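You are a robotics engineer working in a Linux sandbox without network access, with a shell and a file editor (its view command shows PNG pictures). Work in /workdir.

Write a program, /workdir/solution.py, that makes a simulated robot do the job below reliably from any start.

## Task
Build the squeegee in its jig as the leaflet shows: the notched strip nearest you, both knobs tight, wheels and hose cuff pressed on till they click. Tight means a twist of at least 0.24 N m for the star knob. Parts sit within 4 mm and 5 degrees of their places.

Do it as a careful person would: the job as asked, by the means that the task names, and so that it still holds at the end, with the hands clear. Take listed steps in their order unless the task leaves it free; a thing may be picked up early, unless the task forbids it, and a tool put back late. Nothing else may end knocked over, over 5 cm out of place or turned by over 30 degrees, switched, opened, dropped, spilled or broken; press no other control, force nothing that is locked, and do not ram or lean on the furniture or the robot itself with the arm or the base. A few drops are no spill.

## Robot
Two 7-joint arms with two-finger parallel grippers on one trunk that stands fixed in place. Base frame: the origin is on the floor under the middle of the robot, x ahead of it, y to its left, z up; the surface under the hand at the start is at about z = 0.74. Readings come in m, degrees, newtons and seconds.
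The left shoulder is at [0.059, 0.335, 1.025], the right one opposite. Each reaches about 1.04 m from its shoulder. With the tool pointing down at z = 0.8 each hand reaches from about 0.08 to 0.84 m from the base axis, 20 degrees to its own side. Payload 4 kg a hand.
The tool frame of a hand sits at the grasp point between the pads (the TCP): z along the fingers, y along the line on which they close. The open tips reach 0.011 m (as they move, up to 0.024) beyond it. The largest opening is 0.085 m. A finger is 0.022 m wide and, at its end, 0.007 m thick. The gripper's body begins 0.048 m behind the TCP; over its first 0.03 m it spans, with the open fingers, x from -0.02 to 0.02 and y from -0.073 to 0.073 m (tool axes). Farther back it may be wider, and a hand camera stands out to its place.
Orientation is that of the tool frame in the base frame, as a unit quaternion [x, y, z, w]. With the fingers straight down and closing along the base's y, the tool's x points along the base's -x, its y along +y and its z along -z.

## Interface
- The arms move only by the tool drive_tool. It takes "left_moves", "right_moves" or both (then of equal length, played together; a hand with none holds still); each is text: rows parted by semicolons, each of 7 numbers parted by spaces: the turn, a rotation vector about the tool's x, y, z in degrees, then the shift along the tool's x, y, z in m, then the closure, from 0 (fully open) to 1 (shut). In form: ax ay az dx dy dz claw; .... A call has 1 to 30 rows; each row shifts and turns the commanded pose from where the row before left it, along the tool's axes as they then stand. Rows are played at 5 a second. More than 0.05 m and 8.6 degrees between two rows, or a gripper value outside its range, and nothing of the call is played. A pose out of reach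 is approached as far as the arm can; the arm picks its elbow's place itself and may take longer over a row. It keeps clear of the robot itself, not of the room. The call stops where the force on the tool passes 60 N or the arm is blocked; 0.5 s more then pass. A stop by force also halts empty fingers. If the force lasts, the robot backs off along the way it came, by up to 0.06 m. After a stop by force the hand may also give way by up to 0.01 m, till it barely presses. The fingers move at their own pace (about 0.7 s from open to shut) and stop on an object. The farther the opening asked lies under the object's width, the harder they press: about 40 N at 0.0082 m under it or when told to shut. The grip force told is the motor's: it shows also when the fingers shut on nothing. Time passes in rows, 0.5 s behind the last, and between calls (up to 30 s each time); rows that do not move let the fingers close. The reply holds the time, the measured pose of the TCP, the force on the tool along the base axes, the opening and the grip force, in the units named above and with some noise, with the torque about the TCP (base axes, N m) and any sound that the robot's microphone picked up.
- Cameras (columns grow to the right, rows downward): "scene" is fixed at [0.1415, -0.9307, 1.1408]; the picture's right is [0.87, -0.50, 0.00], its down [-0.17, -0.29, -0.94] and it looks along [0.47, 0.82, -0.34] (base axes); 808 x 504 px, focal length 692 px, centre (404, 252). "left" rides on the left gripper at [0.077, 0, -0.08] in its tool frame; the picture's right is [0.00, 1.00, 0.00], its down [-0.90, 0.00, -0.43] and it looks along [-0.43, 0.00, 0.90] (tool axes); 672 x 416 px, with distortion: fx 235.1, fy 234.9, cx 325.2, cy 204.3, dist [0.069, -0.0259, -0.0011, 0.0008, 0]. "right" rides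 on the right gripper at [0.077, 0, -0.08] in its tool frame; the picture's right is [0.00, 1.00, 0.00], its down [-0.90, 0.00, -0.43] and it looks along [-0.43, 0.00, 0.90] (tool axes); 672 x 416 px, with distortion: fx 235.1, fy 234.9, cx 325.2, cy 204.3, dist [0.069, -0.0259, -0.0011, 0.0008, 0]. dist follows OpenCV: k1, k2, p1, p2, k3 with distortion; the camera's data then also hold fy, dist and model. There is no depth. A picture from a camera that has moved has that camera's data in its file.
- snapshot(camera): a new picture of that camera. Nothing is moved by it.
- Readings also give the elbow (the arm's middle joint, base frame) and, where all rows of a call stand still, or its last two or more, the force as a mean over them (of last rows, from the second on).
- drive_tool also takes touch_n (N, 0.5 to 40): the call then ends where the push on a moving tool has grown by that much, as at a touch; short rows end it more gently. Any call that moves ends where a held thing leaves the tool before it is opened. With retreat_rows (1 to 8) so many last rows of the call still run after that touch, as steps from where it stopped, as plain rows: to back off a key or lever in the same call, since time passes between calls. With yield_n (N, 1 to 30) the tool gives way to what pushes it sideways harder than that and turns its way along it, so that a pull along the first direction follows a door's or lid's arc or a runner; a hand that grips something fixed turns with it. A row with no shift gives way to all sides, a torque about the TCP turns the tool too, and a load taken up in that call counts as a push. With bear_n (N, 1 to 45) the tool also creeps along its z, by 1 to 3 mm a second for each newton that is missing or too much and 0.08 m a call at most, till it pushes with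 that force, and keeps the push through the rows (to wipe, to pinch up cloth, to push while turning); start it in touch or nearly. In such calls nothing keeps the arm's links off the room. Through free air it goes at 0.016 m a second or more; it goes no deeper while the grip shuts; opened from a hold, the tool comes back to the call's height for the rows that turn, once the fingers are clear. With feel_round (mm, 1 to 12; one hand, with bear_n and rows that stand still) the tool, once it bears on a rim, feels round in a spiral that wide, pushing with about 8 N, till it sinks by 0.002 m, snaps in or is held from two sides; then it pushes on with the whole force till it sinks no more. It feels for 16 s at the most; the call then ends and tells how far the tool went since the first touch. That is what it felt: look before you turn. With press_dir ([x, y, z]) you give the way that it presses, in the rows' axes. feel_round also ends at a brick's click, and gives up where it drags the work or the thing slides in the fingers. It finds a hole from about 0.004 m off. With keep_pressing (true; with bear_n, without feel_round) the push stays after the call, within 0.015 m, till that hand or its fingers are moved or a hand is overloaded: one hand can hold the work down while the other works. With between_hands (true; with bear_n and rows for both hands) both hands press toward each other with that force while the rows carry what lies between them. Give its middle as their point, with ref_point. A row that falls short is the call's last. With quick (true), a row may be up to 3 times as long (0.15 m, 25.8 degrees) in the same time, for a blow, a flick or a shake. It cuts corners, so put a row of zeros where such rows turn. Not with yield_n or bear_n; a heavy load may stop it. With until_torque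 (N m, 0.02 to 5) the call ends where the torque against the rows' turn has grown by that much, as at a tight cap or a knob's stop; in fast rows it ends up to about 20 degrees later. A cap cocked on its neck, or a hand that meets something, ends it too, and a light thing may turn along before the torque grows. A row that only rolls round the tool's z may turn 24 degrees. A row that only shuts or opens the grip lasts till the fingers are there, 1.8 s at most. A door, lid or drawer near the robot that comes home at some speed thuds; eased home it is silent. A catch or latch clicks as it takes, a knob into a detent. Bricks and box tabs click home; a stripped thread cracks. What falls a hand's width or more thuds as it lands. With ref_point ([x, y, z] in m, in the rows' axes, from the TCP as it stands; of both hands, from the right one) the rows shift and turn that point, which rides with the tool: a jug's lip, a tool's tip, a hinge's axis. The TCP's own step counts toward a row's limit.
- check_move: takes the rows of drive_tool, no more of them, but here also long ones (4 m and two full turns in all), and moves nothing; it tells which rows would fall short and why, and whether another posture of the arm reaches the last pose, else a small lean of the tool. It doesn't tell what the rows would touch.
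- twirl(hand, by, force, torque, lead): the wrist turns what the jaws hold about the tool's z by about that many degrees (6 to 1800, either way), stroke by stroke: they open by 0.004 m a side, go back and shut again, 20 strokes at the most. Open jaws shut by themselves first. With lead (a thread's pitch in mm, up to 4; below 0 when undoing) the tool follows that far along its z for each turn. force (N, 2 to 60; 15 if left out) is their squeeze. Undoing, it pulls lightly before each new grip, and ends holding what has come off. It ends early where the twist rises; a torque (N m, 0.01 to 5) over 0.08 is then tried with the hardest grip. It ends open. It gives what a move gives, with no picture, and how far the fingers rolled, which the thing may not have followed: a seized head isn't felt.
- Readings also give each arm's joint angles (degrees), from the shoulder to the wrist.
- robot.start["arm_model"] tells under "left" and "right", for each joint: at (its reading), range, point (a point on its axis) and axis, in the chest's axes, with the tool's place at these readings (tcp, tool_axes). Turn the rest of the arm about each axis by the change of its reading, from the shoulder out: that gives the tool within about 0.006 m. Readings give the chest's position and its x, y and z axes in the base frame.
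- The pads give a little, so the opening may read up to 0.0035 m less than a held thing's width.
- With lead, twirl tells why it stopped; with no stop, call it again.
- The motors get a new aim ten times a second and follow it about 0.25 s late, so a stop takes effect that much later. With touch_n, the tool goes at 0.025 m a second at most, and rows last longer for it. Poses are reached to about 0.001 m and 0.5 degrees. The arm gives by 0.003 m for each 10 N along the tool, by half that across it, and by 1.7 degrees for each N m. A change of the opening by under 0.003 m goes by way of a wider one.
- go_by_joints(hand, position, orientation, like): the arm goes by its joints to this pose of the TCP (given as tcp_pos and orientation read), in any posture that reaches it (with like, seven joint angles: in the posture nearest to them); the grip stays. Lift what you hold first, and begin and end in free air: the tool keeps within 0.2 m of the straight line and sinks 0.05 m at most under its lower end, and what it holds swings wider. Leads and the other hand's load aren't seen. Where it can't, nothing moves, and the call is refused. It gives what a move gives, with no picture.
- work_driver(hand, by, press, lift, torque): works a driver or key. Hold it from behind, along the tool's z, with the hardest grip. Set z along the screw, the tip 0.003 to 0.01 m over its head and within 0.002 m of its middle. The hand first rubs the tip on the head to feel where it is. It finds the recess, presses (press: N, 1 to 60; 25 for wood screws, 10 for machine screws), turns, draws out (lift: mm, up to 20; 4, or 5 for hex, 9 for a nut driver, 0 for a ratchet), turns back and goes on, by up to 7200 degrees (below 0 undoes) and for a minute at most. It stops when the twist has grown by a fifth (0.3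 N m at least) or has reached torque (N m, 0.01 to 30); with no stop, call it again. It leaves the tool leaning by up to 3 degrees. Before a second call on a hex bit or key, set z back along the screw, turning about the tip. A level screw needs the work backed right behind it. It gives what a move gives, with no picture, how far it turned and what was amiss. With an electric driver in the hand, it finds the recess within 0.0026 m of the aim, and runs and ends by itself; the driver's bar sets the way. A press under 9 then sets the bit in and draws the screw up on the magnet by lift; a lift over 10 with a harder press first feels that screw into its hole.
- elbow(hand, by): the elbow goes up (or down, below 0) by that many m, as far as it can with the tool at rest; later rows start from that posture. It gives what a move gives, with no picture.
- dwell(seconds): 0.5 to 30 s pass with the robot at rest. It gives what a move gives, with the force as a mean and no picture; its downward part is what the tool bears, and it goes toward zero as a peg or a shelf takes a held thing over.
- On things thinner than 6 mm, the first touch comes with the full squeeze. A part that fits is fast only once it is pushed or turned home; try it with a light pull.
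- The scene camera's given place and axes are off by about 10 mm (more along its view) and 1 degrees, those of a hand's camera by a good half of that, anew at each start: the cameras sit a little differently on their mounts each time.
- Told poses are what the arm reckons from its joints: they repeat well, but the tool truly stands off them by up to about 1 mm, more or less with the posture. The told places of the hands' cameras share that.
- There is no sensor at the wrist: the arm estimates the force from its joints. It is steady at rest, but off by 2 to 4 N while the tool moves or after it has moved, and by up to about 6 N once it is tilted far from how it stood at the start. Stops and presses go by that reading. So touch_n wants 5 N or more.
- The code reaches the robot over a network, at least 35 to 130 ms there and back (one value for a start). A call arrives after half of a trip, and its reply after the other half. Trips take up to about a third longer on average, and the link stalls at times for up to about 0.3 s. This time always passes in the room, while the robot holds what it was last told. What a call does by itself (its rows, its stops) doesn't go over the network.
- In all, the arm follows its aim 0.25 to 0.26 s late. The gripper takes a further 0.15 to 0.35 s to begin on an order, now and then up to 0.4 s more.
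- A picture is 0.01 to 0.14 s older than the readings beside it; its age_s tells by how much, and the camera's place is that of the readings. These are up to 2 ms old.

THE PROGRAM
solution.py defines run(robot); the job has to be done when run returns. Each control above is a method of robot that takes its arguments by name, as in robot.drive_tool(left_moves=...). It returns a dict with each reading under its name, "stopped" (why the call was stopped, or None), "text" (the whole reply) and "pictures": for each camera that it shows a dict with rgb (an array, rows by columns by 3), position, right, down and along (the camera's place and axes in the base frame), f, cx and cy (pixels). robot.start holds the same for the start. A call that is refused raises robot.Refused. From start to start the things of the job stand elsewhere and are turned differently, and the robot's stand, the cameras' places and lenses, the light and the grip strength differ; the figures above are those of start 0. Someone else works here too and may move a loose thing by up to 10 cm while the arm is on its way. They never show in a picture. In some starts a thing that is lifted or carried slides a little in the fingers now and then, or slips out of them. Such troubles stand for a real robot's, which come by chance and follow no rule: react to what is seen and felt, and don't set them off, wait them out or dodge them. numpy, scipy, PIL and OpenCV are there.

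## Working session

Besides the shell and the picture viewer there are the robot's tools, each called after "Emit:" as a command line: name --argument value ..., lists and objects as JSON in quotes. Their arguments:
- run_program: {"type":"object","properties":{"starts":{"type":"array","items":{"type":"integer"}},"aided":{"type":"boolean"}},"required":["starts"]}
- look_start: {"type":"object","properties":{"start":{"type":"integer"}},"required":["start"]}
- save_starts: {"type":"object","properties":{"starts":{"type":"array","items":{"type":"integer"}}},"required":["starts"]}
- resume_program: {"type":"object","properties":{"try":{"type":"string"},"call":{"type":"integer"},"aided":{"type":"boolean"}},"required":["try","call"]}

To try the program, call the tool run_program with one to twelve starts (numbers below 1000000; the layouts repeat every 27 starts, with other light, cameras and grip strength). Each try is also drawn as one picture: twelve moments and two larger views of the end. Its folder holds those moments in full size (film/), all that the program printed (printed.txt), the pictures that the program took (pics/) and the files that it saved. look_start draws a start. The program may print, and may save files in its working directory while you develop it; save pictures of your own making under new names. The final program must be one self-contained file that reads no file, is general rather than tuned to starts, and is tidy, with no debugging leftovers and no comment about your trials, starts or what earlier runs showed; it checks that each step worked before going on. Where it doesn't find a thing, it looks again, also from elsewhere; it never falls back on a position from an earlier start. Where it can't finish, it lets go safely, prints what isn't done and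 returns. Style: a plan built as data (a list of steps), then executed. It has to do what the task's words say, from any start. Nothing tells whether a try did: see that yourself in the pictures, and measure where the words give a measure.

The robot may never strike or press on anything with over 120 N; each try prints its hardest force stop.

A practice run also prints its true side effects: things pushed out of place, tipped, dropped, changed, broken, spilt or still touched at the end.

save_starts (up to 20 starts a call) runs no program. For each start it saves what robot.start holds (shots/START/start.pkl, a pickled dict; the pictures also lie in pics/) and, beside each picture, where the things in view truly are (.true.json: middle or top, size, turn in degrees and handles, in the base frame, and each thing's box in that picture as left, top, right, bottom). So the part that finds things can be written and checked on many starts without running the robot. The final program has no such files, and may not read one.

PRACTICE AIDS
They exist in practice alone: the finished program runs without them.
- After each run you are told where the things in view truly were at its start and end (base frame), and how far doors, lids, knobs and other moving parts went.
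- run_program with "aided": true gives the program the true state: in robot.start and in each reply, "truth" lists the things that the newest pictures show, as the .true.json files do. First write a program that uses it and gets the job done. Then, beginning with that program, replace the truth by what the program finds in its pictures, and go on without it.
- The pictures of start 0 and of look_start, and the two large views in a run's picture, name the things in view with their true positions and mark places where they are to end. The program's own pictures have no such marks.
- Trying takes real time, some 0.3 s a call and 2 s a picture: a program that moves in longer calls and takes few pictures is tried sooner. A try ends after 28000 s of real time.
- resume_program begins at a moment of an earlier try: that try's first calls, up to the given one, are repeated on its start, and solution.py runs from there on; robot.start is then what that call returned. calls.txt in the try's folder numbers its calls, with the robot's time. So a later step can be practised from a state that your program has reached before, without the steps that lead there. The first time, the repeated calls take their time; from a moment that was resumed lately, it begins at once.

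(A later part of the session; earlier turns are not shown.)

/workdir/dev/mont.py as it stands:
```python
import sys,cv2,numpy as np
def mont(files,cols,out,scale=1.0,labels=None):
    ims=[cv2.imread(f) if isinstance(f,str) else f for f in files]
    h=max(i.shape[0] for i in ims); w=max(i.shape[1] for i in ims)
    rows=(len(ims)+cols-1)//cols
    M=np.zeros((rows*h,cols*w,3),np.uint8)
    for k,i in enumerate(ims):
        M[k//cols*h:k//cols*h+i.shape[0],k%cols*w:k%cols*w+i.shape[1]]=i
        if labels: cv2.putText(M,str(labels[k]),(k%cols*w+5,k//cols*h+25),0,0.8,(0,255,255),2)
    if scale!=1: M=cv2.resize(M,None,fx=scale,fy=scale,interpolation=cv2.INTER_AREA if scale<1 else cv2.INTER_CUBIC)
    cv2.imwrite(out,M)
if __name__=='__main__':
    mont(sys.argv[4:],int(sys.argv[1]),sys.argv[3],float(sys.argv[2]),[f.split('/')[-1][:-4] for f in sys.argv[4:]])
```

```bash
cd /workdir && wc -l src/*.py && cat src/35_search.py
```

```text
  100 src/10_geometry.py
  202 src/20_shapes.py
  195 src/30_vision.py
  291 src/35_search.py
  161 src/40_arm.py
   84 src/45_grips.py
  253 src/50_room.py
  173 src/60_handling.py
  228 src/70_job.py
 1687 total


# ---------------------------------------------------------------- finding things by colour

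CELL = 2.5 * MM
BENCH = (0.2, 1.05), (-0.8, 0.8)


def balance_colours(camera, views):
    """Sets the camera's gains so that the table has its known colour."""
    points = grid(spaced(0.45, 0.8, 0.01), spaced(-0.55, 0.55, 0.01), [TABLE])
    colours = []
    for view in views:
        pixels = view.project(points)
        colours.append(sample(view.smooth, pixels)[view.shows(pixels)] + 1)
    colours = np.vstack(colours)
    greenness = 2 * colours[:, 1] / (colours[:, 0] + colours[:, 2])
    table = colours[abs(greenness - np.percentile(greenness, 70)) < 0.06]
    camera.gain = (TABLE_COLOUR / np.median(table, 0)).astype(np.float32)


def ramp(value, none, full):
    return np.clip((value - none) / (full - none), 0, 1)


def colour_classes(colours):
    """How much each colour belongs to each class, from 0 to 1."""
    red, green, blue = np.moveaxis(colours, -1, 0)
    level = (red + green + blue) / 3
    warm, lush = (red - green) / (level + 10), (green - blue) / (level + 10)
    grey = ramp(abs(warm), 0.2, 0.11) * ramp(abs(lush - 0.03), 0.26, 0.16)
    tan = ramp(warm, 0.15, 0.25) * ramp(warm, 0.8, 0.65)
    return {"table": ramp(warm, -0.08, -0.16) * ramp(lush, 0.02, 0.1),
            "light": grey * ramp(level, 105, 135),
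            "dark": grey * ramp(level, 140, 110),
            "yellow": ramp(lush - 0.6 * abs(warm), 0.2, 0.35) * ramp(warm, -0.15, -0.05),
            "red": ramp(warm, 0.7, 1.0) * ramp(lush, 0.45, 0.3),
            "brown": tan * ramp(lush - 0.6 * warm, 0.4, 0.3) * ramp(lush, 0.1, 0.2),
            "blue": ramp(lush, -0.2, -0.4)}


class Chart:
    """What several views show of the table, as level maps of the colour classes."""

    def __init__(self, views):
        self.views, self.layers = views, {}
        self.xs, self.ys = (np.arange(*span, CELL) for span in BENCH)

    def classes(self, points):
        """The classes at the points: their mean over the views, and the most table that any view shows."""
        sums, total, bare = {}, 1e-6, 0
        for view in self.views:
            pixels = view.project(points)
            weight = view.shows(pixels) / norm(points - view.pose[:3, 3], axis=-1) ** 4
            classes = colour_classes(view.colours(pixels))
            sums = {name: sums.get(name, 0) + share * weight for name, share in classes.items()}
            total, bare = total + weight, np.maximum(bare, classes["table"] * (weight > 0))
        return {"bare": bare, **{name: share / total for name, share in sums.items()}}

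    def layer(self, height):
        """Maps of the classes, this many mm over the table."""
        if height not in self.layers:
            points = grid(self.xs, self.ys, [TABLE + height * MM])
            self.layers[height] = self.classes(points.reshape(len(self.xs), len(self.ys), 3))
        return self.layers[height]

    def at(self, height, name, points):
        cells = np.round((points[..., :2] - [self.xs[0], self.ys[0]]) / CELL).astype(int)
        cells = cells.clip(0, [len(self.xs) - 1, len(self.ys) - 1])
        return self.layer(height)[name][cells[..., 0], cells[..., 1]]

    def vacate(self, parts):
        """Counts the ground under these parts as bare table."""
        cells = grid(self.xs, self.ys, [TABLE + 0.012]).reshape(len(self.xs), len(self.ys), 3)
        for part in parts:
            self.layer(0)["bare"][part.distance(cells) < 0.02] = 1

    @cached_property
    def table_spots(self):
        """Points all over the table's top."""
        bare = cv2.morphologyEx((self.layer(12)["table"] > 0.6).astype(np.uint8), cv2.MORPH_OPEN, np.ones((9, 9)))
        top = np.zeros_like(bare)
        if bare.any():
            cv2.fillConvexPoly(top, cv2.convexHull(cv2.findNonZero(bare)), 1)
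        rows, columns = np.nonzero(cv2.dilate(top, np.ones((9, 9)))[::2, ::2])
        return np.c_[self.xs[2 * rows], self.ys[2 * columns], np.full(len(rows), TABLE)]

    def best_of(self, pattern, origins, twist, count):
        """The origins at which the pattern, twisted so, matches best, as (score, pose)."""
        score = np.ones(len(origins))
        for height, name, wanted, points in pattern:
            share = self.at(height, name, origins[:, None, :2] + carry(turn(z=twist), points)[:, :2]).mean(1)
            score = score * (share if wanted else 1 - share)
            origins, score = origins[score > 0.12], score[score > 0.12]
        return [(score[i], shift(*origins[i]) @ turn(z=twist)) for i in np.argsort(-score)[:count]]

    def search(self, pattern, count):
        """The best places for a pattern on the table, as (score, pose), the best first."""
        height, name, _, points = pattern[0]
        spots = self.table_spots[self.at(height, name, self.table_spots[:, None] + ring(14)).max(1) > 0.5]
        twists = range(0, 360, 4) if np.ptp(points[:, 0]) > 0.1 else [0]
        rough = [match for twist in twists for match in self.best_of(pattern, spots, twist, 400 // len(twists))]
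        nearby = grid(*[np.arange(-2, 3) * CELL] * 2, [0])
        fine = [match for _, pose in distinct(rough, count + 3) for twist in (-3, -2, -1, 0, 1, 2, 3)
                for match in self.best_of(pattern, pose[:3, 3] + nearby, bearing(pose[:3, 0]) + twist, 1)]
        return distinct(fine, count)

    def score(self, pattern, poses):
        """How well a pattern of (class, whether it should show, points in space) matches at each of the poses."""
        shares = ((self.classes(carry(poses, points))[name].mean(1), wanted) for name, wanted, points in pattern)
        return np.prod([share if wanted else 1 - share for share, wanted in shares], 0)

    def blobs(self, name, places, scene):
        """Clouds of points over the places that show this class and belong to none of the known things."""
        spots = places[:, None] + np.outer(np.arange(6, 95, 7) * MM, UP)
        spots = spots[self.classes(spots)[name] > 0.6]
        for thing in scene:
            spots = spots[thing.distance(spots) > 4 * MM]
        tree = KDTree(spots)
        count, labels = connected_components(tree.sparse_distance_matrix(tree, 0.017))
        return [spots[labels == label] for label in range(count) if (labels == label).sum() > 3]

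    def explain(self, blob, pattern, steepest):
        """The poses in which a pattern in space fits a blob best: random ones, improved step by step."""
        rng, points, centre = np.random.default_rng(len(blob)), pattern[0][2], blob.mean(0)
        middle, long = points.mean(0), np.ptp(points[:, 0]) > 0.1
        turns = Rotation.random(300000, random_state=rng).as_matrix()
        lengthwise = abs(turns[:, :, 0] @ np.linalg.svd(blob - centre, full_matrices=False)[2][0]) > 0.99
        turns = turns[(turns[:, 2, 2] >= np.cos(np.radians(steepest))) & (lengthwise | ~long)][:3000]
        if not len(turns):
            return []
        poses = np.tile(np.eye(4), (3000, 1, 1))
        poses[:, :3, :3] = rng.choice(turns, len(poses))
        poses[:, :3, 3] = (0.7 * centre + 0.3 * rng.choice(blob, len(poses)) + rng.normal(0, 4 * MM, (len(poses), 3))
                           - poses[:, :3, :3] @ middle)
        matches = distinct(zip(self.score(pattern, poses), poses), 30, long)
        reach = np.array([norm(np.cross(axis, points - middle), axis=1).mean() for axis in np.eye(3)])
        for step in np.geomspace(8 * MM, MM, 24):
            sizes = step * rng.normal(size=(12, 6)) * (rng.random((12, 6)) < 0.4) * (np.arange(12) > 0)[:, None]
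            moves = [shift(*middle) @ nudged(np.eye(4), [*size[:3], *np.degrees(size[3:] / reach)]) @ shift(*-middle)
                     for size in sizes]
            trials = np.array([pose for _, pose in matches])[:, None] @ np.array(moves)
            scores = self.score(pattern, trials.reshape(-1, 4, 4)).reshape(len(trials), -1)
            matches = [(row.max(), poses[row.argmax()]) for row, poses in zip(scores, trials)]
        return [pose for _, pose in distinct(matches, 8, long)]


def distinct(matches, count, long=True):
    """The best of the (score, pose) pairs that differ in place or tilt, or in heading if the thing is long."""
    best = []
    for score, pose in sorted(matches, key=lambda match: -match[0]):
        if len(best) < count and all(norm(pose[:3, 3] - other[:3, 3]) > 0.03 or pose[:3, 2] @ other[:3, 2] < 0.9
                                     or long and pose[:3, 0] @ other[:3, 0] < 0.9 for _, other in best):
            best.append((score, pose))
    return best


def band(length, *ys, start=0, bent=True):
    """Points in mm along a part, at these distances from its centre line."""
    points = grid(spaced(start or -length, length, 25), ys, [0]) * MM
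    return points + np.outer(sag(points[:, 0]) * bent, [0, 1, 0])


def ends(x, *ys, bent=True):
    return np.vstack([band(x * e, *ys, start=x * e, bent=bent) for e in ENDS])


flat_band, flat_ends = partial(band, bent=False), partial(ends, bent=False)


def ring(*radii):
    return np.vstack([Post(radius, (0, 0)).rim(0.008)[0] for radius in radii])


ON_TABLE, ANYHOW = slack((8, 8, 0), (0, 0, 10)), slack(8, (8, 4, 4))
UPRIGHT = [np.eye(4)]
LYING = [shift(0, 0.0215, 0.022) @ turn(x=90), shift(0, -0.0215, 0.005) @ turn(x=-90)]


def strip_looks(colour):
    standing = [(40, colour, True, band(140, 0)), (12, colour, True, band(140, 0)),
                (40, colour, False, band(140, -15, 15)), (40, colour, False, ends(160, 0))]
    lying = [(12, colour, True, flat_band(140, -15, 0, 15)), (12, colour, False, flat_band(140, -30, 30)),
             (12, colour, False, flat_ends(160, -12, 0, 12))]
    return [(standing, [shift(z=0.003)], ANYHOW), (lying, LYING, ANYHOW)]


# How each shape may look from above: a pattern of (height in mm, colour class, whether it should show, points),
# the poses that the shape may have in that pattern, and how far it may be off them.
LOOKS = {
    JIG: [([(12, "dark", True, band(140, -24, 0, 24)), (32, "light", True, band(197, -22, 0, 22, start=172)),
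            (32, "light", True, band(-172, -22, 0, 22, start=-197)), (12, "dark", False, band(140, -46, 46)),
            (32, "light", False, ends(220, -20, 0, 20))], UPRIGHT, ON_TABLE)],
    FRAME: [([(12, "light", True, band(190, -21, 0, 21)), (12, "light", False, band(190, -34, 34)),
              (12, "light", False, ends(210, -18, 0, 18))], UPRIGHT, ON_TABLE)],
    COVER: [([(12, "dark", True, band(145, -19, 0, 19)), (12, "dark", False, band(145, -35, 35)),
              (12, "dark", False, ends(166, -18, 0, 18))], UPRIGHT, ON_TABLE)],
    NOTCHED: strip_looks("yellow"),
    PLAIN: strip_looks("red"),
    KNOB: [([(22, "yellow", True, ring(6, 10)), (22, "yellow", False, ring(25))], UPRIGHT, ON_TABLE)],
    WHEEL: [([(12, "light", True, ring(8, 12)), (12, "light", False, ring(28)), (12, "bare", True, ring(28)),
              (12, "table", False, ring(18))], UPRIGHT, ON_TABLE)],
    CUFF: [([(22, "blue", True, ring(15)), (40, "blue", False, ring(30))], UPRIGHT, ON_TABLE)],
}


def in_space(pattern):
    return [(name, wanted, points + height * MM * UP) for height, name, wanted, points in pattern]


def all_over(shape, colour):
    return [(colour, True, np.random.default_rng(0).permutation(shape.skin)[:70])]


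# How each part may look after a fall: a pattern in space, and how far it may be tilted.
FALLEN = {FRAME: (in_space(LOOKS[FRAME][0][0]), 50), COVER: (in_space(LOOKS[COVER][0][0]), 50),
          WHEEL: (in_space([(13, "light", True, ring(8, 12)), (12, "dark", True, ring(18.5))]), 90),
          NOTCHED: (all_over(NOTCHED, "yellow"), 180), PLAIN: (all_over(PLAIN, "red"), 180),
          KNOB: (all_over(KNOB, "yellow"), 180), CUFF: (all_over(CUFF, "blue"), 180)}

# Poses in which a shape looks much the same at first sight.
OVER = turn(y=180)
LOOKALIKES = {KNOB: [flip @ turn(z=twist) for flip in (np.eye(4), shift(z=30 * MM) @ OVER) for twist in (0, 24, 48)],
              CUFF: [np.eye(4), shift(z=44 * MM) @ OVER],
              **dict.fromkeys(STRIPS, [np.eye(4), shift(z=43 * MM) @ OVER]),
              **dict.fromkeys((FRAME, COVER), [on_arc(x, 0, 0) for x in (0, -9, 9)])}

# Things that only have to be kept clear of: a pattern, and the shape's pose in it.
FURNISHINGS = {
    LEAFLET: ([(0, "light", True, flat_band(195, 12, 40)), (0, "bare", False, flat_band(195, 12, 50, 90)),
               (0, "bare", True, flat_band(195, -10, -25)), (0, "bare", True, flat_ends(225, 10, 40))], turn(x=-35)),
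    RACK: ([(0, "brown", True, flat_band(96, -43, -15, 0, 15, 43)), (0, "bare", False, flat_band(99, -47, 47)),
            (0, "brown", False, flat_band(96, -62, 62)), (0, "brown", False, flat_ends(115, -40, 0, 40))], np.eye(4)),
}
AGREED, CERTAIN = 0.55, 0.88


def vacant(shape, pose, scene):
    """Tells whether there is room for the shape at this pose. The long parts reach into each other."""
    if shape in ROUND:
        body = carry(pose, 0.85 * shape.skin + 0.15 * np.mean(shape.bounds, 0))
        return all((other.distance(body) < 0).mean() < 0.25 for other in scene)
    return all(other.distance(carry(pose, [0.012 * UP]))[0] > 0.008 for other in scene if other.shape is LEAFLET)


def best_fit(views, thing, guesses, scene, least=AGREED, others=()):
    """Fits the thing from each guess (pose, slack) and its lookalikes, along with the other things, which stay put.

    The thing takes the best pose if that agrees well enough with the views. Gives that agreement, or else 0.
    """
    best = least, thing.pose
    for (pose, freedom), alike in product(guesses, LOOKALIKES.get(thing.shape, UPRIGHT)):
        thing.pose = pose @ alike
        if thing.pose[2, 2] > 0.8 or pose[2, 2] < 0.8:
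            nearest = sorted(views, key=lambda view: norm(view.pose[:3, 3] - pose[:3, 3]))[:8]
            agreement = fit(nearest, {thing: freedom, **dict.fromkeys(others, FIXED)}, scene, (6, 4, 2, 1.5))[thing]
            if agreement > best[0] and vacant(thing.shape, thing.pose, set(scene) - {thing}):
                best = agreement, thing.pose
            for view in nearest:
                view.error = np.zeros(6)
    agreement, thing.pose = best
    return agreement * (agreement > least)


def hunt(thing, chart, places, scene, near, agreement):
    """Looks for the thing in any pose over the places, first near this point, till it is found for certain.

    It takes such a pose only if that beats the given agreement. Gives the agreement that it ends with.
    """
    pattern, steepest = FALLEN[thing.shape]
    blobs = chart.blobs(pattern[0][0], places, set(scene) - {thing}) if agreement < CERTAIN else []
    for blob in sorted(blobs, key=lambda blob: norm(blob.mean(0) - near))[:3]:
        if agreement < CERTAIN:
            guesses = [(pose, slack(5, 8)) for pose in chart.explain(blob, pattern, steepest)]
            agreement = best_fit(chart.views, thing, guesses, scene, max(agreement, AGREED) + 0.05) or agreement
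    return agreement


def find(thing, chart, scene, last_seen, handled):
    """Looks for the thing all over the table and where it was last seen; one that has been handled may have fallen."""
    matches = [(score, pose, poses, freedom) for pattern, poses, freedom in LOOKS[thing.shape]
               for score, pose in chart.search(pattern, 6) if vacant(thing.shape, pose, scene)]
    guesses = [(pose @ within, freedom) for score, pose, poses, freedom in matches for within in poses
               if score > 0.75 * max(score for score, *_ in matches)]
    last_seen = [pose for pose in last_seen if vacant(thing.shape, pose, scene)]
    agreement = best_fit(chart.views, thing, guesses, scene)
    if handled or not agreement:
        guesses = [(pose, ANYHOW) for pose in last_seen]
        agreement = best_fit(chart.views, thing, guesses, scene, max(agreement + 0.05, AGREED)) or agreement
        near = last_seen[0][:3, 3] if last_seen else [0.5, 0, TABLE]
        hunt(thing, chart, chart.table_spots[::3], scene, near, agreement)
```

```bash
cd /workdir && cat src/50_room.py; cat dev/h2.py; cat runs/027_start101/calls.txt | sed -n 95,200p | cut -c1-140
```

```text
# ---------------------------------------------------------------- moving among the things

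TABLE_TOP = Thing("table", Shape(Box((0, 1500), both(1500), (-100, 0))), shift(z=TABLE))
PART_HEIGHT = Thing("height of the loose parts", TABLE_TOP.shape, shift(z=TABLE + 0.035))
TRUNK = Thing("trunk", Shape(Box((-200, 170), both(350), (0, 1600))), np.eye(4))
PARKED_JOINTS = [-22, 20, 0, 92, 0, 68, 92]
BERTH = 0.08


class Room:
    """The arms and what is known of the things. A thing that has not been found has no pose."""

    def __init__(self, robot):
        self.robot = robot
        self.arms = [Arm(robot, "left"), Arm(robot, "right")]
        self.things = {name: Thing(name, shape) for name, shape in THINGS.items()}
        self.built, self.handled, self.chart = set(), set(), None
        self.scans = self.setbacks = 0

    @property
    def scene(self):
        return [thing for thing in self.things.values() if thing.pose is not None]

    @property
    def loose(self):
        return [thing for thing in self.things.values() if thing.shape in GRIPS and thing not in self.built]

    def other(self, arm):
        return self.arms[arm is self.arms[0]]

    def around(self, part):
        """All that stands still, but for this part."""
        return [thing for thing in (TABLE_TOP, TRUNK, *self.scene) if thing is not part]

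    def berth(self, points):
        """How far the points keep from the leaflet, which is tall and may have been moved; BERTH is enough."""
        leaflet = self.things["leaflet"]
        return BERTH if leaflet.pose is None else leaflet.distance(points, BERTH).min()

    def doubts(self, shape):
        """Random costs that grow with each setback, so that what failed is not simply done again."""
        return np.random.default_rng(self.setbacks).random(shape) * 0.5 * self.setbacks


def clashes(points, things, margin):
    """The things that the points come nearer to than the margin."""
    return [thing for thing in things if thing.distance(points, abs(margin) + MM).min() < margin]


def upright(tool):
    return tool_pose(tool[:3, 3], tool_coordinates(tool)[3])


def route(room, arm, goal):
    """The lowest free way to the goal, or None: a pose to rise to, and the poses from there to one over the goal."""
    start, partner, close_shave = arm.aim, room.other(arm), None
    levels = np.arange(min(start[2, 3], goal[2, 3]), 1.11, 0.025)
    detours = [(0, 0), (0, 1), *product((0.06, 0.14, -0.08, 0.22), (0.5, 0, 1))]
    for (inward, share), level in product(detours, levels):
        up, over = (arm.lifted(pose, level - pose[2, 3]) for pose in (start, goal))
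        middle = up[:3, 3] * (1 - share) + over[:3, 3] * share - [inward, 0, 0]
        if inward:
            across = [shift(*middle - pose[:3, 3]) @ pose for pose in (up, over)] + [over]
        else:
            across = [upright(pose) for pose in (up, over) if share] + [over]
        legs = arm.path([up, *across, goal], 0.015)
        in_reach = np.isfinite(arm.strain(sum(legs, [])))
        if not in_reach[np.argmax(in_reach):].all():
            continue
        bulk = arm.bulk([up] + sum(legs[1:-1], []))
        if (not clashes(bulk, [PART_HEIGHT, *room.around(arm.held)], 0.015)
                and not clashes(arm.bulk(sum(legs, [])), [partner.hand], 0.012)):
            if room.berth(bulk) > room.berth(bulk[[0, -1]]) - 0.02:
                return up, across
            close_shave = close_shave or (up, across)
    return close_shave


def travel(room, arm, goals):
    """Takes the hand and its load through free air to the first of the goals that it can get to. Gives that goal."""
    for goal in islice(goals, 12):
        if way := route(room, arm, goal):
            break
    else:
        raise Trouble(f"there is no free way for the {arm.name} hand")
    up, across = way
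    rise = up[2, 3] - arm.aim[2, 3]
    if rise > MM and arm.held:
        arm.reach(arm.lifted(arm.aim, min(rise, 0.03)), pace=0.006)
    if up[2, 3] > arm.aim[2, 3] + 2 * MM:
        arm.reach(up, pace=0.02)
    for pose in across:
        arm.reach(pose, pace=0.03 if arm.held else 0.04)
    if goal[2, 3] < across[-1][2, 3] - MM:
        arm.reach(goal, pace=0.005, touch_n=12)
    return goal


def park(room, arm):
    """Takes the empty hand to its own side, well over the table, and the arm into its usual posture."""
    place = tool_pose((0.46, 0.5 * arm.side, 1.0), 110 * arm.side)
    if norm(arm.pose[:3, 3] - place[:3, 3]) > 0.01:
        try:
            travel(room, arm, [place])
        except Trouble:
            arm.reach(arm.lifted(arm.aim, 0.97 - arm.aim[2, 3]), pace=0.005, touch_n=12)
            arm.go_by_joints(place, PARKED_JOINTS)
    if abs(np.subtract(arm.reply[arm.name + "_joint angles"], PARKED_JOINTS)).max() > 100:
        arm.go_by_joints(place, PARKED_JOINTS)


# ---------------------------------------------------------------- looking

def stance(twist, lean, ahead, aside, distance):
    """The tool pose from which the camera has the origin at this distance and these angles off the tool's z."""
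    tool = tool_pose((0, 0, 0), twist, (0, lean))
    ray = unit(np.array([-np.tan(np.radians(ahead)), np.tan(np.radians(aside)), 1]))
    return shift(*-carry(tool, [0.077, 0, -0.08] + distance * ray)) @ tool


STANCES = np.array([stance(*values) for values in product(
    range(0, 360, 20), (0, 20, 40), (-5, 15), (-30, 0, 30), (0.17, 0.21, 0.26, 0.32))])
STATIONS = [(0.62, 0.54, 90), (0.56, 0.36, 90), (0.54, 0.16, 90), (0.50, -0.02, 90),
            (0.62, 0.30, 180), (0.60, 0.40, 270), (0.56, 0.16, 250)]


def snapshot(room, arm):
    picture = room.robot.snapshot(camera=arm.name)["pictures"][arm.name]
    return View(picture, arm.camera, arm.width, [room.other(arm).hand])


def viewpoints(room, arm, points, earlier):
    """Free tool poses that show the points large and whole, and not as the earlier views did, the best first."""
    centre, partner = points.mean(0), room.other(arm)
    poses = shift(*centre) @ STANCES
    eyes = poses @ arm.camera.mount
    sight = eyes[:, :3, 3] - centre
    shown = sample(arm.camera.mask(WIDEST), arm.camera.project(carry(inv(eyes), points)), cv2.INTER_NEAREST) > 0
    way = norm(poses[:, :3, 3] - arm.pose[:3, 3], axis=1) + angle_between(poses[:, :3, 0], arm.pose[:3, 0]) / 900
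    worth = 1 / norm(sight, axis=1) / (1 + arm.strain(poses, raised(poses, 0.03)) / 4 + way / 2)
    worth /= 1 + room.doubts(len(poses)) / 8
    for back, apart in ((0, 0), (HAND, 0.15)):
        worth *= arm.side * (poses @ shift(z=-back) - partner.pose @ shift(z=-back))[:, 1, 3] > apart
    for view in earlier:
        worth *= np.minimum(angle_between(sight, view.pose[:3, 3] - centre) / 50, 1)
    queue = sorted((-hope, False, i) for i, hope in enumerate(worth * shown.mean(1) ** 2) if hope > 0)
    while queue:
        _, proven, i = heapq.heappop(queue)
        hand = carry(poses[i], gripper(WIDEST).skin)
        if proven:
            yield poses[i]
        elif not clashes(hand, room.around(None), 0.025) and not clashes(hand, [partner.hand], 0.04):
            lines = sight_lines(points, eyes[i, :3, 3])[:, RAY > 0.015]
            hidden = np.any([(thing.distance(lines, MM) < 0).any(1) for thing in (partner.hand, *room.scene)], 0)
            share = (shown[i] & ~hidden).mean() * room.berth(hand) / BERTH
            heapq.heappush(queue, (-worth[i] * share ** 2, True, i))


def look(room, arm, points, count=1, earlier=()):
    """Takes the hand to so many places from which its camera shows the points well, and gives its views."""
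    arm.opening, views = WIDEST, []
    for _ in range(count):
        travel(room, arm, viewpoints(room, arm, points, [*earlier, *views]))
        views.append(snapshot(room, arm))
    return views


def outline(thing):
    """A few points along a thing's edges."""
    points = thing.shape.edges[0]
    return carry(thing.pose, points[np.linspace(0, len(points) - 1, 40).astype(int)])


def inspect(room, part):
    """Two close views of the part, taken by the nearer hand."""
    arm = min(room.arms, key=lambda arm: norm(arm.shoulder - part.middle))
    park(room, room.other(arm))
    return look(room, arm, outline(part), 2)


def locate(room, part):
    """Measures a loose part where it was last seen, or close by."""
    if part.pose is None:
        raise Trouble(f"the {part.name} was not found")
    for again in (False, True):
        level = part.shape not in STRIPS and abs(part.pose[2, 3] - TABLE) < 0.5 * MM and part.pose[2, 2] > 0.9999
        freedom = slack((3, 3, 0.5), (0.3, 0.3, 4)) if level else slack((3, 3, 2), (3, 2, 3))
        views, places = inspect(room, part), room.chart.table_spots[::3]
        if best_fit(views, part, [(part.pose, freedom)], room.scene):
            part.pose = raised(part.pose, max(TABLE - carry(part.pose, part.shape.skin)[:, 2].min(), 0))
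            return
        if again or not hunt(part, Chart(views), places[part.distance(places, 0.2) < 0.13], room.scene, part.middle, 0):
            raise Trouble(f"the {part.name} is not where it was")


def scan(room):
    """Views of the whole table from both hands, from other places each time."""
    drift = 0.03 * np.array([-abs(np.sin(2 * room.scans)), np.sin(room.scans), 0])
    room.scans += 1
    views = []
    for arm in room.arms:
        park(room, arm)
    for arm in room.arms:
        arm.opening = WIDEST
        for x, y, twist in STATIONS:
            station = tool_pose([x, y * arm.side, 1.07] + drift, twist * arm.side)
            if route(room, arm, station):
                travel(room, arm, [station])
                views.append(snapshot(room, arm))
        park(room, arm)
    return views


def take_stock(room, views):
    """Finds the loose parts and what stands about in the views, and in a new scan if a part is missing."""
    room.chart = Chart(views)
    for thing in room.things.values():
        if thing.shape in FURNISHINGS:
            pattern, within = FURNISHINGS[thing.shape]
            for score, pose in room.chart.search(pattern, 1):
                thing.pose = pose @ within if score > 0.3 else thing.pose
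    last_seen = [(part.shape, part.pose) for part in room.loose if part.pose is not None]
    for part in room.loose:
        part.pose = None
    for again in (False, True):
        missing = [part for part in room.loose if part.pose is None]
        chart = Chart(scan(room)) if again and missing else room.chart
        for part in missing:
            former = [pose for shape, pose in last_seen if shape is part.shape]
            find(part, chart, room.scene, former, part.shape in room.handled)
    room.chart.vacate(set(room.loose) & set(room.scene))


def survey(room):
    """Finds the jig and the parts, and learns from the largest of them how the cameras truly sit on the hands."""
    views, cameras = scan(room), [arm.camera for arm in room.arms]
    for camera in cameras:
        balance_colours(camera, [view for view in views if view.camera is camera])
    chart, jig = Chart(views), room.things["jig"]
    for thing in (room.things[name] for name in ("jig", "frame", "cover")):
        thing.pose = next((pose for _, pose in chart.search(LOOKS[thing.shape][0][0], 1)), None)
    marks = {thing: ON_TABLE for thing in room.scene if thing.shape in (JIG, FRAME, COVER)}
    if fit(views, marks, room.scene, (20, 20, 15, 15, 10, 10, 7, 5, 3, 2), cameras).get(jig, 0) < 0.5:
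        raise Trouble("the jig was not found")
    take_stock(room, views)
    close_views = []
    for arm in room.arms:
        close_views += look(room, arm, outline(jig), 3)
        park(room, arm)
    marks = {thing: ON_TABLE for thing in marks if thing in room.scene}
    fit(views + close_views, marks, room.scene, (3, 2, 1), cameras)
# offline take_stock on recorded scans: h2.py RUN [which scan index]
import sys,time; sys.path.insert(0,'/workdir/dev')
from show import *
import show
def scans(run):
    N=len(glob.glob(rundir(run)+'/snap_*.pkl')); out=[]; prev=False
    for n in range(1,N+1):
        r=pickle.load(open(rundir(run)+'/snap_%03d.pkl'%n,'rb'))
        if r['tag']=='scan':
            h=list(r['pictures'])[0]
            if not prev or (h=='left' and lasth=='right'): out.append([])
            out[-1].append(n); lasth=h
        prev=r['tag']=='scan'
    return out,N
def truth(vs):
    T={}
    for v in vs:
        for y in v.r.get('truth') or []: T[y['name']+str(np.round(y['centre'],3))]=np.array(y['centre'])
    return T
def test(run,which):
    S,N=scans(run); ns=S[which]
    nxt=min(ns[-1]+1,N)
    vs=[snap(run,n) for n in ns]; room=room_at(run,nxt if which==0 else ns[0])
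    if which==0:
        for v in vs: v.camera=room.arms[v.h=='right'].camera
        for p in room.things.values(): p.pose=None
        for a in room.arms: a.camera.remount(a.camera.told)
    else: room.handled=set(GRIPS)
    T=truth(vs); jig=room.things['jig']
    room.built={t for t in room.loose if t.pose is not None and which and any(j.part==t.name and room.things[j.base].pose is not None and sits(t,room.things[j.base].pose@j.seat) for _,_,*js in PLAN for j in js)}
    show.scan=lambda room: vs
    show.look=lambda *a:[]; show.park=lambda *a:0
    t0=time.time(); take_stock(room,vs) if which else survey(room); out=[]
    for t in room.loose:
        key=t.name.replace('first ','').replace('second ','').replace(' strip',' rubber'); tt=[c for n,c in T.items() if key in n and 'carton' not in n]
        if t.pose is None: out.append('%s:NONE'%t.name); continue
        e=min((norm(t.middle-c) for c in tt),default=-1)*1e3
        if e>3 or e<0 or t.pose[2,2]<.995: out.append('%s:%.0fmm tilt%.0f'%(t.name,e,angle_between(t.pose[:3,2],UP)))
    print(run,which,len(vs),'loose',len(room.loose),'%.0fs'%(time.time()-t0),out,flush=True); return room,vs
if __name__=='__main__':
    for a in sys.argv[1:]:
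        run,w=a.split(':'); test(run,int(w))
95 197.0 s snapshot
96 199.4 s drive_tool
97 199.5 s snapshot
98 201.0 s drive_tool
99 201.1 s snapshot
100 205.1 s drive_tool
101 205.2 s snapshot
102 206.8 s drive_tool
103 207.5 s drive_tool
104 208.3 s drive_tool
105 210.7 s drive_tool
106 212.7 s drive_tool
107 217.6 s drive_tool
108 218.7 s drive_tool
109 220.7 s drive_tool
110 227.3 s drive_tool
111 228.7 s drive_tool
112 230.0 s drive_tool
113 233.9 s drive_tool
114 233.9 s snapshot
115 234.0 s snapshot
116 239.3 s drive_tool
117 239.3 s snapshot
118 241.0 s drive_tool
119 241.8 s drive_tool
120 242.5 s drive_tool
121 244.9 s drive_tool
122 246.3 s drive_tool
123 247.6 s drive_tool
124 249.2 s drive_tool
125 250.3 s drive_tool
126 257.1 s drive_tool
127 258.6 s drive_tool
128 263.2 s drive_tool
129 264.9 s drive_tool
130 265.0 s snapshot
131 268.8 s drive_tool
132 268.8 s snapshot
133 268.9 s snapshot
134 270.5 s drive_tool
135 271.3 s drive_tool
136 272.1 s drive_tool
137 272.8 s drive_tool
138 273.6 s drive_tool
139 274.3 s drive_tool
140 280.9 s drive_tool
141 283.5 s drive_tool
142 285.1 s drive_tool
143 286.6 s drive_tool
144 288.0 s drive_tool
145 289.2 s drive_tool
146 292.9 s drive_tool
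147 294.3 s drive_tool
148 297.8 s drive_tool
149 303.3 s drive_tool
150 303.3 s snapshot
151 305.4 s drive_tool
152 305.4 s snapshot
153 308.2 s drive_tool
154 308.3 s snapshot
155 310.5 s drive_tool
156 310.6 s snapshot
157 314.8 s drive_tool
158 314.8 s snapshot
159 316.6 s drive_tool
160 317.4 s drive_tool
161 319.7 s drive_tool
162 320.9 s drive_tool
163 323.2 s drive_tool
164 324.7 s drive_tool
165 327.5 s drive_tool
166 328.6 s drive_tool
167 331.6 s drive_tool
168 333.3 s drive_tool
169 333.4 s snapshot
170 335.8 s drive_tool
171 335.9 s snapshot
172 337.8 s drive_tool
173 337.9 s snapshot
174 339.5 s drive_tool
175 339.6 s snapshot
176 343.5 s drive_tool
177 343.5 s snapshot
178 346.6 s drive_tool
179 346.6 s snapshot
180 349.6 s drive_tool
181 349.6 s snapshot
182 354.7 s drive_tool
183 356.7 s drive_tool
184 356.7 s snapshot
185 358.4 s drive_tool
186 358.4 s snapshot
187 360.6 s drive_tool
188 360.6 s snapshot
189 363.1 s drive_tool
190 363.1 s snapshot
191 367.1 s drive_tool
192 367.1 s snapshot
193 370.4 s drive_tool
194 370.5 s snapshot
195 373.6 s drive_tool
196 373.6 s snapshot
197 377.9 s drive_tool
198 409.5 s drive_tool
199 409.6 s snapshot
200 411.3 s drive_tool
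```

```bash
cd /workdir && cat src/30_vision.py; cat dev/hook.py; ls runs/027_start101/pics | sed -n 80,200p | grep png | tr '\n' ' '; cat runs/027_start101/pics/141_right.json
```

```text
# ---------------------------------------------------------------- cameras

TABLE_COLOUR = np.array([115.0, 150.0, 120.0])


def told_pose(picture):
    pose = shift(*picture["position"])
    pose[:3, :3] = Rotation.from_matrix(np.c_[picture["right"], picture["down"], picture["along"]]).as_matrix()
    return pose


class Camera:
    """A hand camera: where it is said to sit in the tool frame, where it truly sits, and its colour balance."""

    def __init__(self, tool, picture):
        self.told = inv(tool) @ told_pose(picture)
        self.lens, self.size = picture, picture["rgb"].shape[:2]
        self.gain = np.ones(3, np.float32)
        self.remount(self.told)

    def remount(self, mount):
        self.mount, self.masks = mount, {}

    def project(self, points):
        """The pixels of points given in the camera's frame."""
        x, y, z = np.moveaxis(points, -1, 0)
        x, y = x / np.maximum(z, 1e-3), y / np.maximum(z, 1e-3)
        square = np.minimum(x * x + y * y, 3)
        k1, k2, p1, p2 = self.lens["dist"][:4]
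        swell = 1 + square * (k1 + k2 * square)
        bent_x = x * (swell + 2 * p1 * np.clip(y, -2, 2)) + p2 * (square + 2 * np.minimum(x * x, 3))
        bent_y = y * (swell + 2 * p2 * np.clip(x, -2, 2)) + p1 * (square + 2 * np.minimum(y * y, 3))
        pixels = np.stack([bent_x * self.lens["f"] + self.lens["cx"], bent_y * self.lens["fy"] + self.lens["cy"]], -1)
        return np.clip(pixels, -3000, 3000)

    def mask(self, opening):
        """The pixels that the camera's own hand leaves free."""
        if opening not in self.masks:
            free = np.zeros(self.size, np.uint8)
            free[1:-1, 1:-1] = 1
            for solid in gripper(opening).solids[:-2]:
                pixels = self.project(carry(inv(self.mount), solid.skin(0.02)))
                cv2.fillConvexPoly(free, cv2.convexHull(pixels.round().astype(np.int32)), 0)
            self.masks[opening] = cv2.erode(free, np.ones((7, 7), np.uint8))
        return self.masks[opening]


class View:
    """A picture with the place that it was taken from, and the other hand if that may be in it."""

    def __init__(self, picture, camera, opening, hands=()):
        self.smooth = cv2.GaussianBlur(picture["rgb"].astype(np.float32), (0, 0), 0.6)
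        self.camera, self.opening, self.hands = camera, round(opening, 3), hands
        self.tool = told_pose(picture) @ inv(camera.told)
        self.error = np.zeros(6)

    @property
    def pose(self):
        return nudged(self.tool @ self.camera.mount, self.error)

    def project(self, points):
        return self.camera.project(carry(inv(self.pose), points))

    def shows(self, pixels):
        return sample(self.camera.mask(self.opening), pixels, cv2.INTER_NEAREST) > 0

    def colours(self, pixels):
        return sample(self.smooth, pixels) * self.camera.gain


def sample(image, pixels, how=cv2.INTER_LINEAR):
    """The image's values at a list or a table of pixels."""
    table = pixels.astype(np.float32)
    return cv2.remap(image, table[None], None, how)[0] if table.ndim == 2 else cv2.remap(image, table, None, how)


# ---------------------------------------------------------------- measuring by edges

RAY = np.r_[2:20:2, 20:50:3, 50:125:6, 130:330:20] * MM


def slack(shifts, turns):
    """How far a pose may be off along its own axes (mm) and about them (degrees); a number counts for all three."""
    return np.maximum(np.r_[np.ones(3) * shifts * MM, np.ones(3) * turns], [1e-6] * 3 + [1e-4] * 3)


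ARM_ERROR, FIXED, MOUNT_ERROR = slack(0.5, 0.1), slack(0, 0), slack(5, 0.5)


def sight_lines(points, eye):
    """For each point, samples of the straight line from it to the eye."""
    lengths = np.minimum(RAY, norm(eye - points, axis=1, keepdims=True))
    return points[:, None] + unit(eye - points)[:, None] * lengths[..., None]


def visible_edges(view, thing, scene):
    """The edge points of a thing that should show: their indices, their way in the picture and their tones."""
    points, first, second, tones, holes = thing.shape.edges
    points, first, second = carry(thing.pose, points), first @ thing.pose[:3, :3].T, second @ thing.pose[:3, :3].T
    sight = view.pose[:3, 3] - points
    faces = [(normal * sight).sum(1) > 0 for normal in (first, second)]
    crease = faces[0] & faces[1]
    first_inside = np.where(crease, first[:, 2] > second[:, 2], faces[0])
    sharp = holes | (abs(first[:, 2] - second[:, 2]) > 0.5) & (not thing.shape.soft)
    shown = np.where(crease, sharp, faces[0] | faces[1] & ~holes)
    index = np.flatnonzero(shown & view.shows(view.project(points)))
    starts = (points + 0.4 * MM * (first + second * ~holes[:, None]))[index]
    rays = sight_lines(starts, view.pose[:3, 3])
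    if thing.shape.soft:
        outer = holes[index] | (thing.distance(2 * starts[:, None] - rays, MM) > 0.2 * MM).all(1)
        index, rays = index[outer], rays[outer]
    for other in [thing, *view.hands, *(other for other in scene if other is not thing)]:
        margin = 0 if other is thing else np.minimum(RAY / 10, 1.5 * MM)
        clear = (other.distance(rays, 2 * MM) > margin).all(1)
        index, rays = index[clear], rays[clear]
    way = np.cross(first, second) * np.where(first_inside, 1, -1)[:, None]
    return index, way[index], np.where((crease & ~holes)[:, None], 1 / 3, tones)[index]


def find_edges(view, points, way, tones, reach):
    """Looks across each edge for the steepest fall of its tone. Gives pixels, normals and which were found."""
    pixels = view.project(points)
    along = unit(view.project(points + 0.1 * MM * way) - pixels)
    normals = along[:, ::-1] * [-1, 1]
    reach = np.clip(reach * view.camera.lens["f"] / norm(points - view.pose[:3, 3], axis=1), 2, 30)
    steps = np.arange(-np.ceil(reach.max()) - 1, np.ceil(reach.max()) + 1.1, 0.5)
    lines = pixels[:, None] + normals[:, None] * steps[:, None]
    profile = sum(view.colours(lines + along[:, None] * side) for side in (-1, 0, 1)) / 3
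    tone = np.einsum("nsc,nc->ns", profile, tones)
    fall, steps = tone[:, :-2] - tone[:, 2:], steps[2:-2]
    before, here, after = fall[:, :-2], fall[:, 1:-1], fall[:, 2:]
    peaks = (here > 3) & (here >= before) & (here > after) & (abs(steps) <= reach[:, None])
    peaks &= view.shows(lines[:, 2:-2])
    best = np.arange(len(points)), np.argmax(peaks * here * (1 - 0.6 * (steps / reach[:, None]) ** 2), 1)
    fine = 0.25 * (before - after)[best] / np.minimum((before - 2 * here + after)[best], -1e-6)
    return pixels + normals * (steps[best[1]] + fine)[:, None], normals, peaks[best], reach


def fit(views, slacks, scene=(), reaches=(6, 3, 1.5, 1), cameras=(), exact=None):
    """Moves the things (the keys of slacks) till their edges lie on those in the views.

    Each view may be off by the arm's error, except the exact one; the mounts of the given cameras
    are fitted too. Gives for each thing the share of its edges that agree with the pictures, or
    less if few of the edges that run across it do.
    """
    things, start = list(slacks), {thing: thing.pose for thing in slacks}
    column = {key: np.arange(6) + 6 * i for i, key in enumerate([*things, *views, *cameras])}
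    spread = np.concatenate([*(slacks[thing] * [1, 1, 1, 1, 1, 1e-3 if thing.shape.lathed else 1] for thing in things),
                             *(FIXED if view is exact else ARM_ERROR for view in views),
                             *(MOUNT_ERROR for _ in cameras)])
    for reach in reaches:
        matches, tally = [], {thing: np.array([[0.0, 5.0], [10.0, 10.0]]) for thing in things}
        for view in views:
            for thing in things:
                index, way, tones = visible_edges(view, thing, scene)
                if len(index):
                    local = thing.shape.edges[0][index]
                    *found, hit, pixel_reach = find_edges(view, carry(thing.pose, local), way, tones, reach * MM)
                    kinds = np.c_[np.ones(len(way)), abs(way @ thing.pose[:3, 0]) < 0.7]
                    matches.append((view, thing, *(array[hit] for array in (local, *found, pixel_reach, kinds))))
                    tally[thing][1] += kinds.sum(0)
        for last in (False, False, True):
            strayed = np.concatenate([*(offset(np.eye(4), inv(start[thing]) @ thing.pose) for thing in things),
                                      *(view.error for view in views),
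                                      *(offset(camera.told, camera.mount) for camera in cameras)])
            normal, right = np.diag(spread ** -2), -strayed / spread ** 2
            for view, thing, local, targets, normals, pixel_reach, kinds in matches:
                points = carry(thing.pose, local)
                pixels = view.project(points[:, None] + np.eye(4, 3, -1) * 1e-5)
                miss = ((pixels[:, 0] - targets) * normals).sum(1)
                slope = np.einsum("nkc,nc->nk", pixels[:, 1:] - pixels[:, :1], normals) / 1e-5

                def lever(pivot):
                    return np.c_[slope, np.radians(np.cross(points - pivot, slope))]

                blocks = [lever(thing.pose[:3, 3]) @ np.kron(np.eye(2), thing.pose[:3, :3]), -lever(view.pose[:3, 3])]
                keys = [thing, view]
                if view.camera in cameras:
                    blocks.append(blocks[1] @ np.kron(np.eye(2), view.tool[:3, :3]))
                    keys.append(view.camera)
                rows, at = np.hstack(blocks), np.concatenate([column[key] for key in keys])
                weight = 1 / (1 + (miss / (pixel_reach / 4)) ** 2)
                normal[np.ix_(at, at)] += rows.T @ (rows * weight[:, None])
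                right[at] -= rows.T @ (miss * weight)
                tally[thing][0] += last * kinds[abs(miss) < 1].sum(0)
            step = np.linalg.solve(normal * np.outer(spread, spread), right * spread) * spread
            for thing in things:
                thing.pose = thing.pose @ nudged(np.eye(4), step[column[thing]])
            for view in views:
                view.error = view.error + step[column[view]]
            for camera in cameras:
                camera.remount(nudged(camera.mount, step[column[camera]]))
    return {thing: min(agree / expected * [1, 1.5]) for thing, (agree, expected) in tally.items()}


# ---- dev hooks
import pickle, time, traceback, functools
np.set_printoptions(precision=2, suppress=True, linewidth=190)
_K = np.array([1e3]*3+[1]*3); _depth=[0]; _spy=[None]; _log=open('log.txt','w')
def _p(*a):
    print('  '*_depth[0], *a, file=_log); _log.flush()
class Spy:
    def __init__(s, robot):
        s.r = robot; s.start = robot.start; s.n = 0; s.last = robot.start; s.Refused = robot.Refused; s.calls = 0; s.tag = ''; s.now=[]; s.room=None
        pickle.dump(robot.start, open('start.pkl', 'wb'))
    def __getattr__(s, k):
        f = getattr(s.r, k)
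        def g(**a):
            r = f(**a); s.calls += 1
            if k == 'snapshot':
                s.n += 1; s.now = r.get('truth') or []; R=s.room
                pickle.dump(dict(r, last={k: v for k, v in s.last.items() if k != 'pictures'}, tag=s.tag, poses={n:t.pose for n,t in R.things.items()},
                    cams={x.name:(x.camera.mount,x.camera.gain) for x in R.arms}), open('snap_%03d.pkl' % s.n, 'wb'))
                _p('snap',s.n,a['camera'],'call',s.calls)
            elif k != 'check_move':
                s.last = r; h='left' if 'left_moves' in a or a.get('hand')=='left' else 'right'
                ex = [l[:260] for l in r['text'].split('\n') if not l.startswith(('left_', 'right_', 'chest', 't:', 'left joints', 'right joints'))]
                if ex or r['stopped'] or s.tag in ('lay','slot','click','screw','lower','thread','put_in','set_down','close_on'): _p('[%d %s %s t=%s]' % (s.calls, k, h, r['t']), np.array(r[h+'_tcp_pos'])*1e3, 'F',r[h+'_contact_force'],'w',r[h+'_gripper_width'], ex)
            return r
        return g
def _name(x): return x.name if isinstance(x,(Thing,Arm)) else x.part if isinstance(x,Joint) else None
def _trace(name):
    f=globals()[name]
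    @functools.wraps(f)
    def g(*a,**k):
        _p(name,*[n for n in map(_name,a) if n],'(t=%s cpu=%d)'%(_spy[0].last['t'],time.process_time())); _depth[0]+=1; old=_spy[0].tag; _spy[0].tag=name
        try:
            r=f(*a,**k)
            if name=='choose_grip': _p('->',r[0].name,tool_coordinates(a[1].pose@r[1].pose)*_K,'cost %.1f'%r[1].cost,r[1].final,'open %.3f'%r[2],[b.name for b in r[3]])
            elif name=='line_up': _p('-> in hand',offset(np.eye(4),a[1].grip.pose@a[1].in_hand)*_K,'move',offset(a[1].pose,r)*_K)
            elif name=='lower': _p('-> left %.1f'%(r*1e3))
            elif isinstance(r,(bool,np.bool_)): _p('->',r)
            return r
        except Trouble as e: _p('TROUBLE',e); raise
        except Exception:
            if _depth[0]==1: _p('CRASH',traceback.format_exc()); print('CRASH',traceback.format_exc()[-400:])
            raise
        finally: _depth[0]-=1; _spy[0].tag=old
    globals()[name]=g; return f,g
_map=dict(_trace(n) for n in 'survey scan take_stock locate choose_grip close_on take set_down put_aside hand_over lower lay slot click screw thread line_up bring_in put_in install withdraw'.split() if n in globals())
PLAN=[(s[0],_map.get(s[1],s[1]),*[j._replace(join=_map.get(j.join,j.join)) for j in s[2:]]) for s in PLAN]
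_fit=fit
def fit(views,slacks,*a,**k):
    was={t:t.pose for t in slacks}; r=_fit(views,slacks,*a,**k)
    for t in slacks:
        key=t.name.replace('first ','').replace('second ','').replace(' strip',' rubber'); tt=[y for y in _spy[0].now if key in y['name'] and 'carton' not in y['name']]
        e=min((t.middle-y['centre'] for y in tt),key=norm)*1e3 if tt else ''
        _p('fit',t.name,'%.2f'%r[t],'moved',offset(np.eye(4),inv(was[t])@t.pose)*_K,'at',t.middle*1e3,'err',e)
    return r
_misfit=misfit
def misfit(part,seat):
    r=_misfit(part,seat); _p('misfit',np.array(r)*1e3,offset(np.eye(4),inv(seat)@part.pose)*_K); return r
_Room=Room
def Room(robot):
    robot.room=_Room(robot); return robot.room
_run=run
def run(robot):
    _spy[0]=Spy(robot)
    try: _run(_spy[0])
    except Exception: traceback.print_exc(file=_log); print(traceback.format_exc())
    R=_spy[0].room
    pickle.dump(dict(poses={n:t.pose for n,t in R.things.items()},bare=R.chart and R.chart.layer(0)['bare']),open('end.pkl','wb'))
    print('calls',_spy[0].calls,'pictures',_spy[0].n,'t',_spy[0].last['t'],'cpu',round(time.process_time()))
# ---- injected faults (practice only): DROPS = parts let fall mid-carry, OFFSET = mm of wrong aim for round parts
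DROPS=0; OFFSET=0; POOL=['frame','notched strip','plain strip','cover','first knob','second knob','first wheel','second wheel','cuff']; _inj={}
def _rng():
    if 'rng' not in _inj:
        _inj['rng']=np.random.default_rng(int(_spy[0].start['pictures']['left']['rgb'].sum())); _inj['todo']=set(_inj['rng'].choice(POOL,DROPS,False)); _inj['off']=set()
    return _inj['rng']
_play=Arm.play
def _play2(self,poses,pressing=False,**g):
    r=_rng()
    if self.held and self.held.name in _inj['todo'] and _spy[0].tag=='bring_in' and not g and len(poses)>3 and norm((poses[-1]-self.aim)[:2,3])>.06:
        k=max(1,int(len(poses)*r.uniform(.3,1.05))); _inj['todo'].discard(self.held.name); _play(self,poses[:k])
        _p('INJECTED DROP',self.held.name,self.held.middle*1e3); print('(injected drop: %s)'%self.held.name)
        self.opening=min(self.grip.width+.012,WIDEST); _play(self,[self.aim]); self.opening=SHUT; return _play(self,[self.aim])
    return _play(self,poses,pressing,**g)
Arm.play=_play2
_line_up=line_up
def line_up(room,arm,base,seat,views):
    t=_line_up(room,arm,base,seat,views); r=_rng()
    if OFFSET and arm.held.shape in ROUND and arm.held.name not in _inj['off']:
        _inj['off'].add(arm.held.name); a=r.uniform(0,6.28); d=OFFSET*MM*np.array([np.cos(a),np.sin(a)]); _p('INJECTED OFFSET',d*1e3); t=shift(*d)@t
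    return t
141_right.png 156_right.png 158_left.png 159_right.png 179_left.png 181_left.png 183_left.png 185_left.png 187_left.png 199_left.png 201_left.png 204_left.png 206_left.png 208_left.png 210_left.png 212_left.png 216_right.png 218_right.png 220_right.png 222_right.png 224_right.png 226_right.png 228_right.png 233_left.png 235_left.png 237_left.png 239_left.png 241_left.png 243_left.png 245_left.png 249_right.png 251_right.png 253_right.png 255_right.png 257_right.png 259_right.png 261_right.png 265_left.png 267_left.png 269_left.png 271_left.png 273_left.png 275_left.png 277_left.png 280_right.png 282_right.png 284_right.png 287_right.png 289_right.png 291_right.png 293_right.png 297_left.png 299_left.png 301_left.png 303_left.png 305_left.png 307_left.png 309_left.png 312_right.png 314_right.png 316_right.png {"position": [0.5681, -0.0537, 1.0653], "right": [-0.1747, -0.7073, -0.685], "down": [-0.9525, -0.055, 0.2997], "along": [-0.2496, 0.7048, -0.6641], "f": 235.1, "cx": 325.2, "cy": 204.3, "fy": 234.9, "dist": [0.069, -0.0259, -0.0011, 0.0008, 0], "model": "radial", "age_s": 0.022}
```

```bash
cd /workdir && python3 -c "
from PIL import Image
ns=['199_left','201_left','204_left','206_left','208_left','210_left','212_left','220_right','222_right']
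W=Image.new('RGB',(672*3,416*3))
for i,n in enumerate(ns): W.paste(Image.open('runs/027_start101/pics/%s.png'%n),(672*(i%3),416*(i//3)))
W.save('dev/m.png')"; cat dev/show.py | head -50
```

```text
# usage: show.py run 'snap numbers' things [scale] ; draws model edges (poses as of the NEXT snapshot or given one) over the pictures
import sys,pickle,glob
sys.path.insert(0,'/workdir/dev')
exec(''.join(open(f).read() for f in sorted(glob.glob('/workdir/src/*.py'))))
from mont import mont
np.set_printoptions(precision=2,suppress=True,linewidth=170)
K=np.array([1e3]*3+[1]*3)
def rundir(run): return '/workdir/runs/'+run.rstrip('/') if glob.glob('/workdir/runs/'+run.rstrip('/')) else sorted(glob.glob('/workdir/runs/'+run+'*'))[0]
def rpose(r,h):
    T=shift(*r[h+'_tcp_pos']); T[:3,:3]=Rotation.from_quat(r[h+'_orientation']).as_matrix(); return T
def snap(run,n):
    run=rundir(run)
    st=pickle.load(open(run+'/start.pkl','rb')); r=pickle.load(open(run+'/snap_%03d.pkl'%n,'rb')); h=list(r['pictures'])[0]; o='left' if h=='right' else 'right'
    c=Camera(rpose(st,h),st['pictures'][h]); c.remount(r['cams'][h][0]); c.gain=r['cams'][h][1]
    v=View(r['pictures'][h],c,r['last'][h+'_gripper_width'],[Thing('hand',gripper(r['last'][o+'_gripper_width']),rpose(r['last'],o))]); v.rgb=r['pictures'][h]['rgb']; v.r=r; v.h=h
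    SH=dict(THINGS,leaflet=LEAFLET,rack=RACK); v.things={k:Thing(k,SH[k],p) for k,p in r['poses'].items() if p is not None}
    return v
def draw(v,things,scene=(),scale=2,crop=False,found=None):
    im=cv2.resize(v.rgb[:,:,::-1],None,fx=scale,fy=scale,interpolation=cv2.INTER_CUBIC); allp=[]
    for t in things:
        try: i,w,tones=visible_edges(v,t,scene); P=t.shape.edges[0][i]
        except ValueError: P=t.shape.skin; i=[]
        if not len(P): continue
        px=v.project(carry(t.pose,P)); uv=(px+.5)*scale-.5; allp.append(uv)
        if found and len(i):
            q,nn,hit,_=find_edges(v,carry(t.pose,P),w,tones,found*MM)
            for p,a,hh in zip(uv,(q+.5)*scale-.5,hit):
                if hh: cv2.line(im,tuple((p*16).astype(int)),tuple((a*16).astype(int)),(0,255,0),1,cv2.LINE_AA,4)
        for p in uv: cv2.circle(im,(int(p[0]*16),int(p[1]*16)),14,(255,0,255),-1,cv2.LINE_AA,4)
    if crop and allp:
        uv=np.vstack(allp); a=np.maximum(uv.min(0)-25,0).astype(int); b=(uv.max(0)+25).astype(int); im=im[a[1]:b[1],a[0]:b[0]]
    return im
if __name__=='__main__':
    ns=[int(x) for x in sys.argv[2].split(',')]; names=[x for x in sys.argv[3].split(',') if x]; sc=float(sys.argv[4]) if len(sys.argv)>4 else 1.4
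    ims=[]
    for n in ns:
        v=snap(sys.argv[1],n); T=v.things if len(sys.argv)<7 else snap(sys.argv[1],int(sys.argv[6])).things
        ims.append(draw(v,[t for k,t in T.items() if any(x in k for x in names)],list(T.values()),sc,crop=sc>2,found=3))
    mont(ims,int(sys.argv[5]) if len(sys.argv)>5 else 2,'/workdir/dev/m.png',1,ns)
class Fake:
    Refused=RuntimeError
def room_at(run,n):
    v=snap(run,n); rb=Fake(); st=pickle.load(open(rundir(run)+'/start.pkl','rb')); rb.start=st
    room=Room(rb)
    for a in room.arms:
        a.read(v.r['last']); a.aim=a.pose; a.opening=a.width; a.camera.remount(v.r['cams'][a.name][0]); a.camera.gain=v.r['cams'][a.name][1]
    for k,t in v.things.items():
        if k in room.things: room.things[k].pose=t.pose
        else: room.things[k]=t
    return room
```

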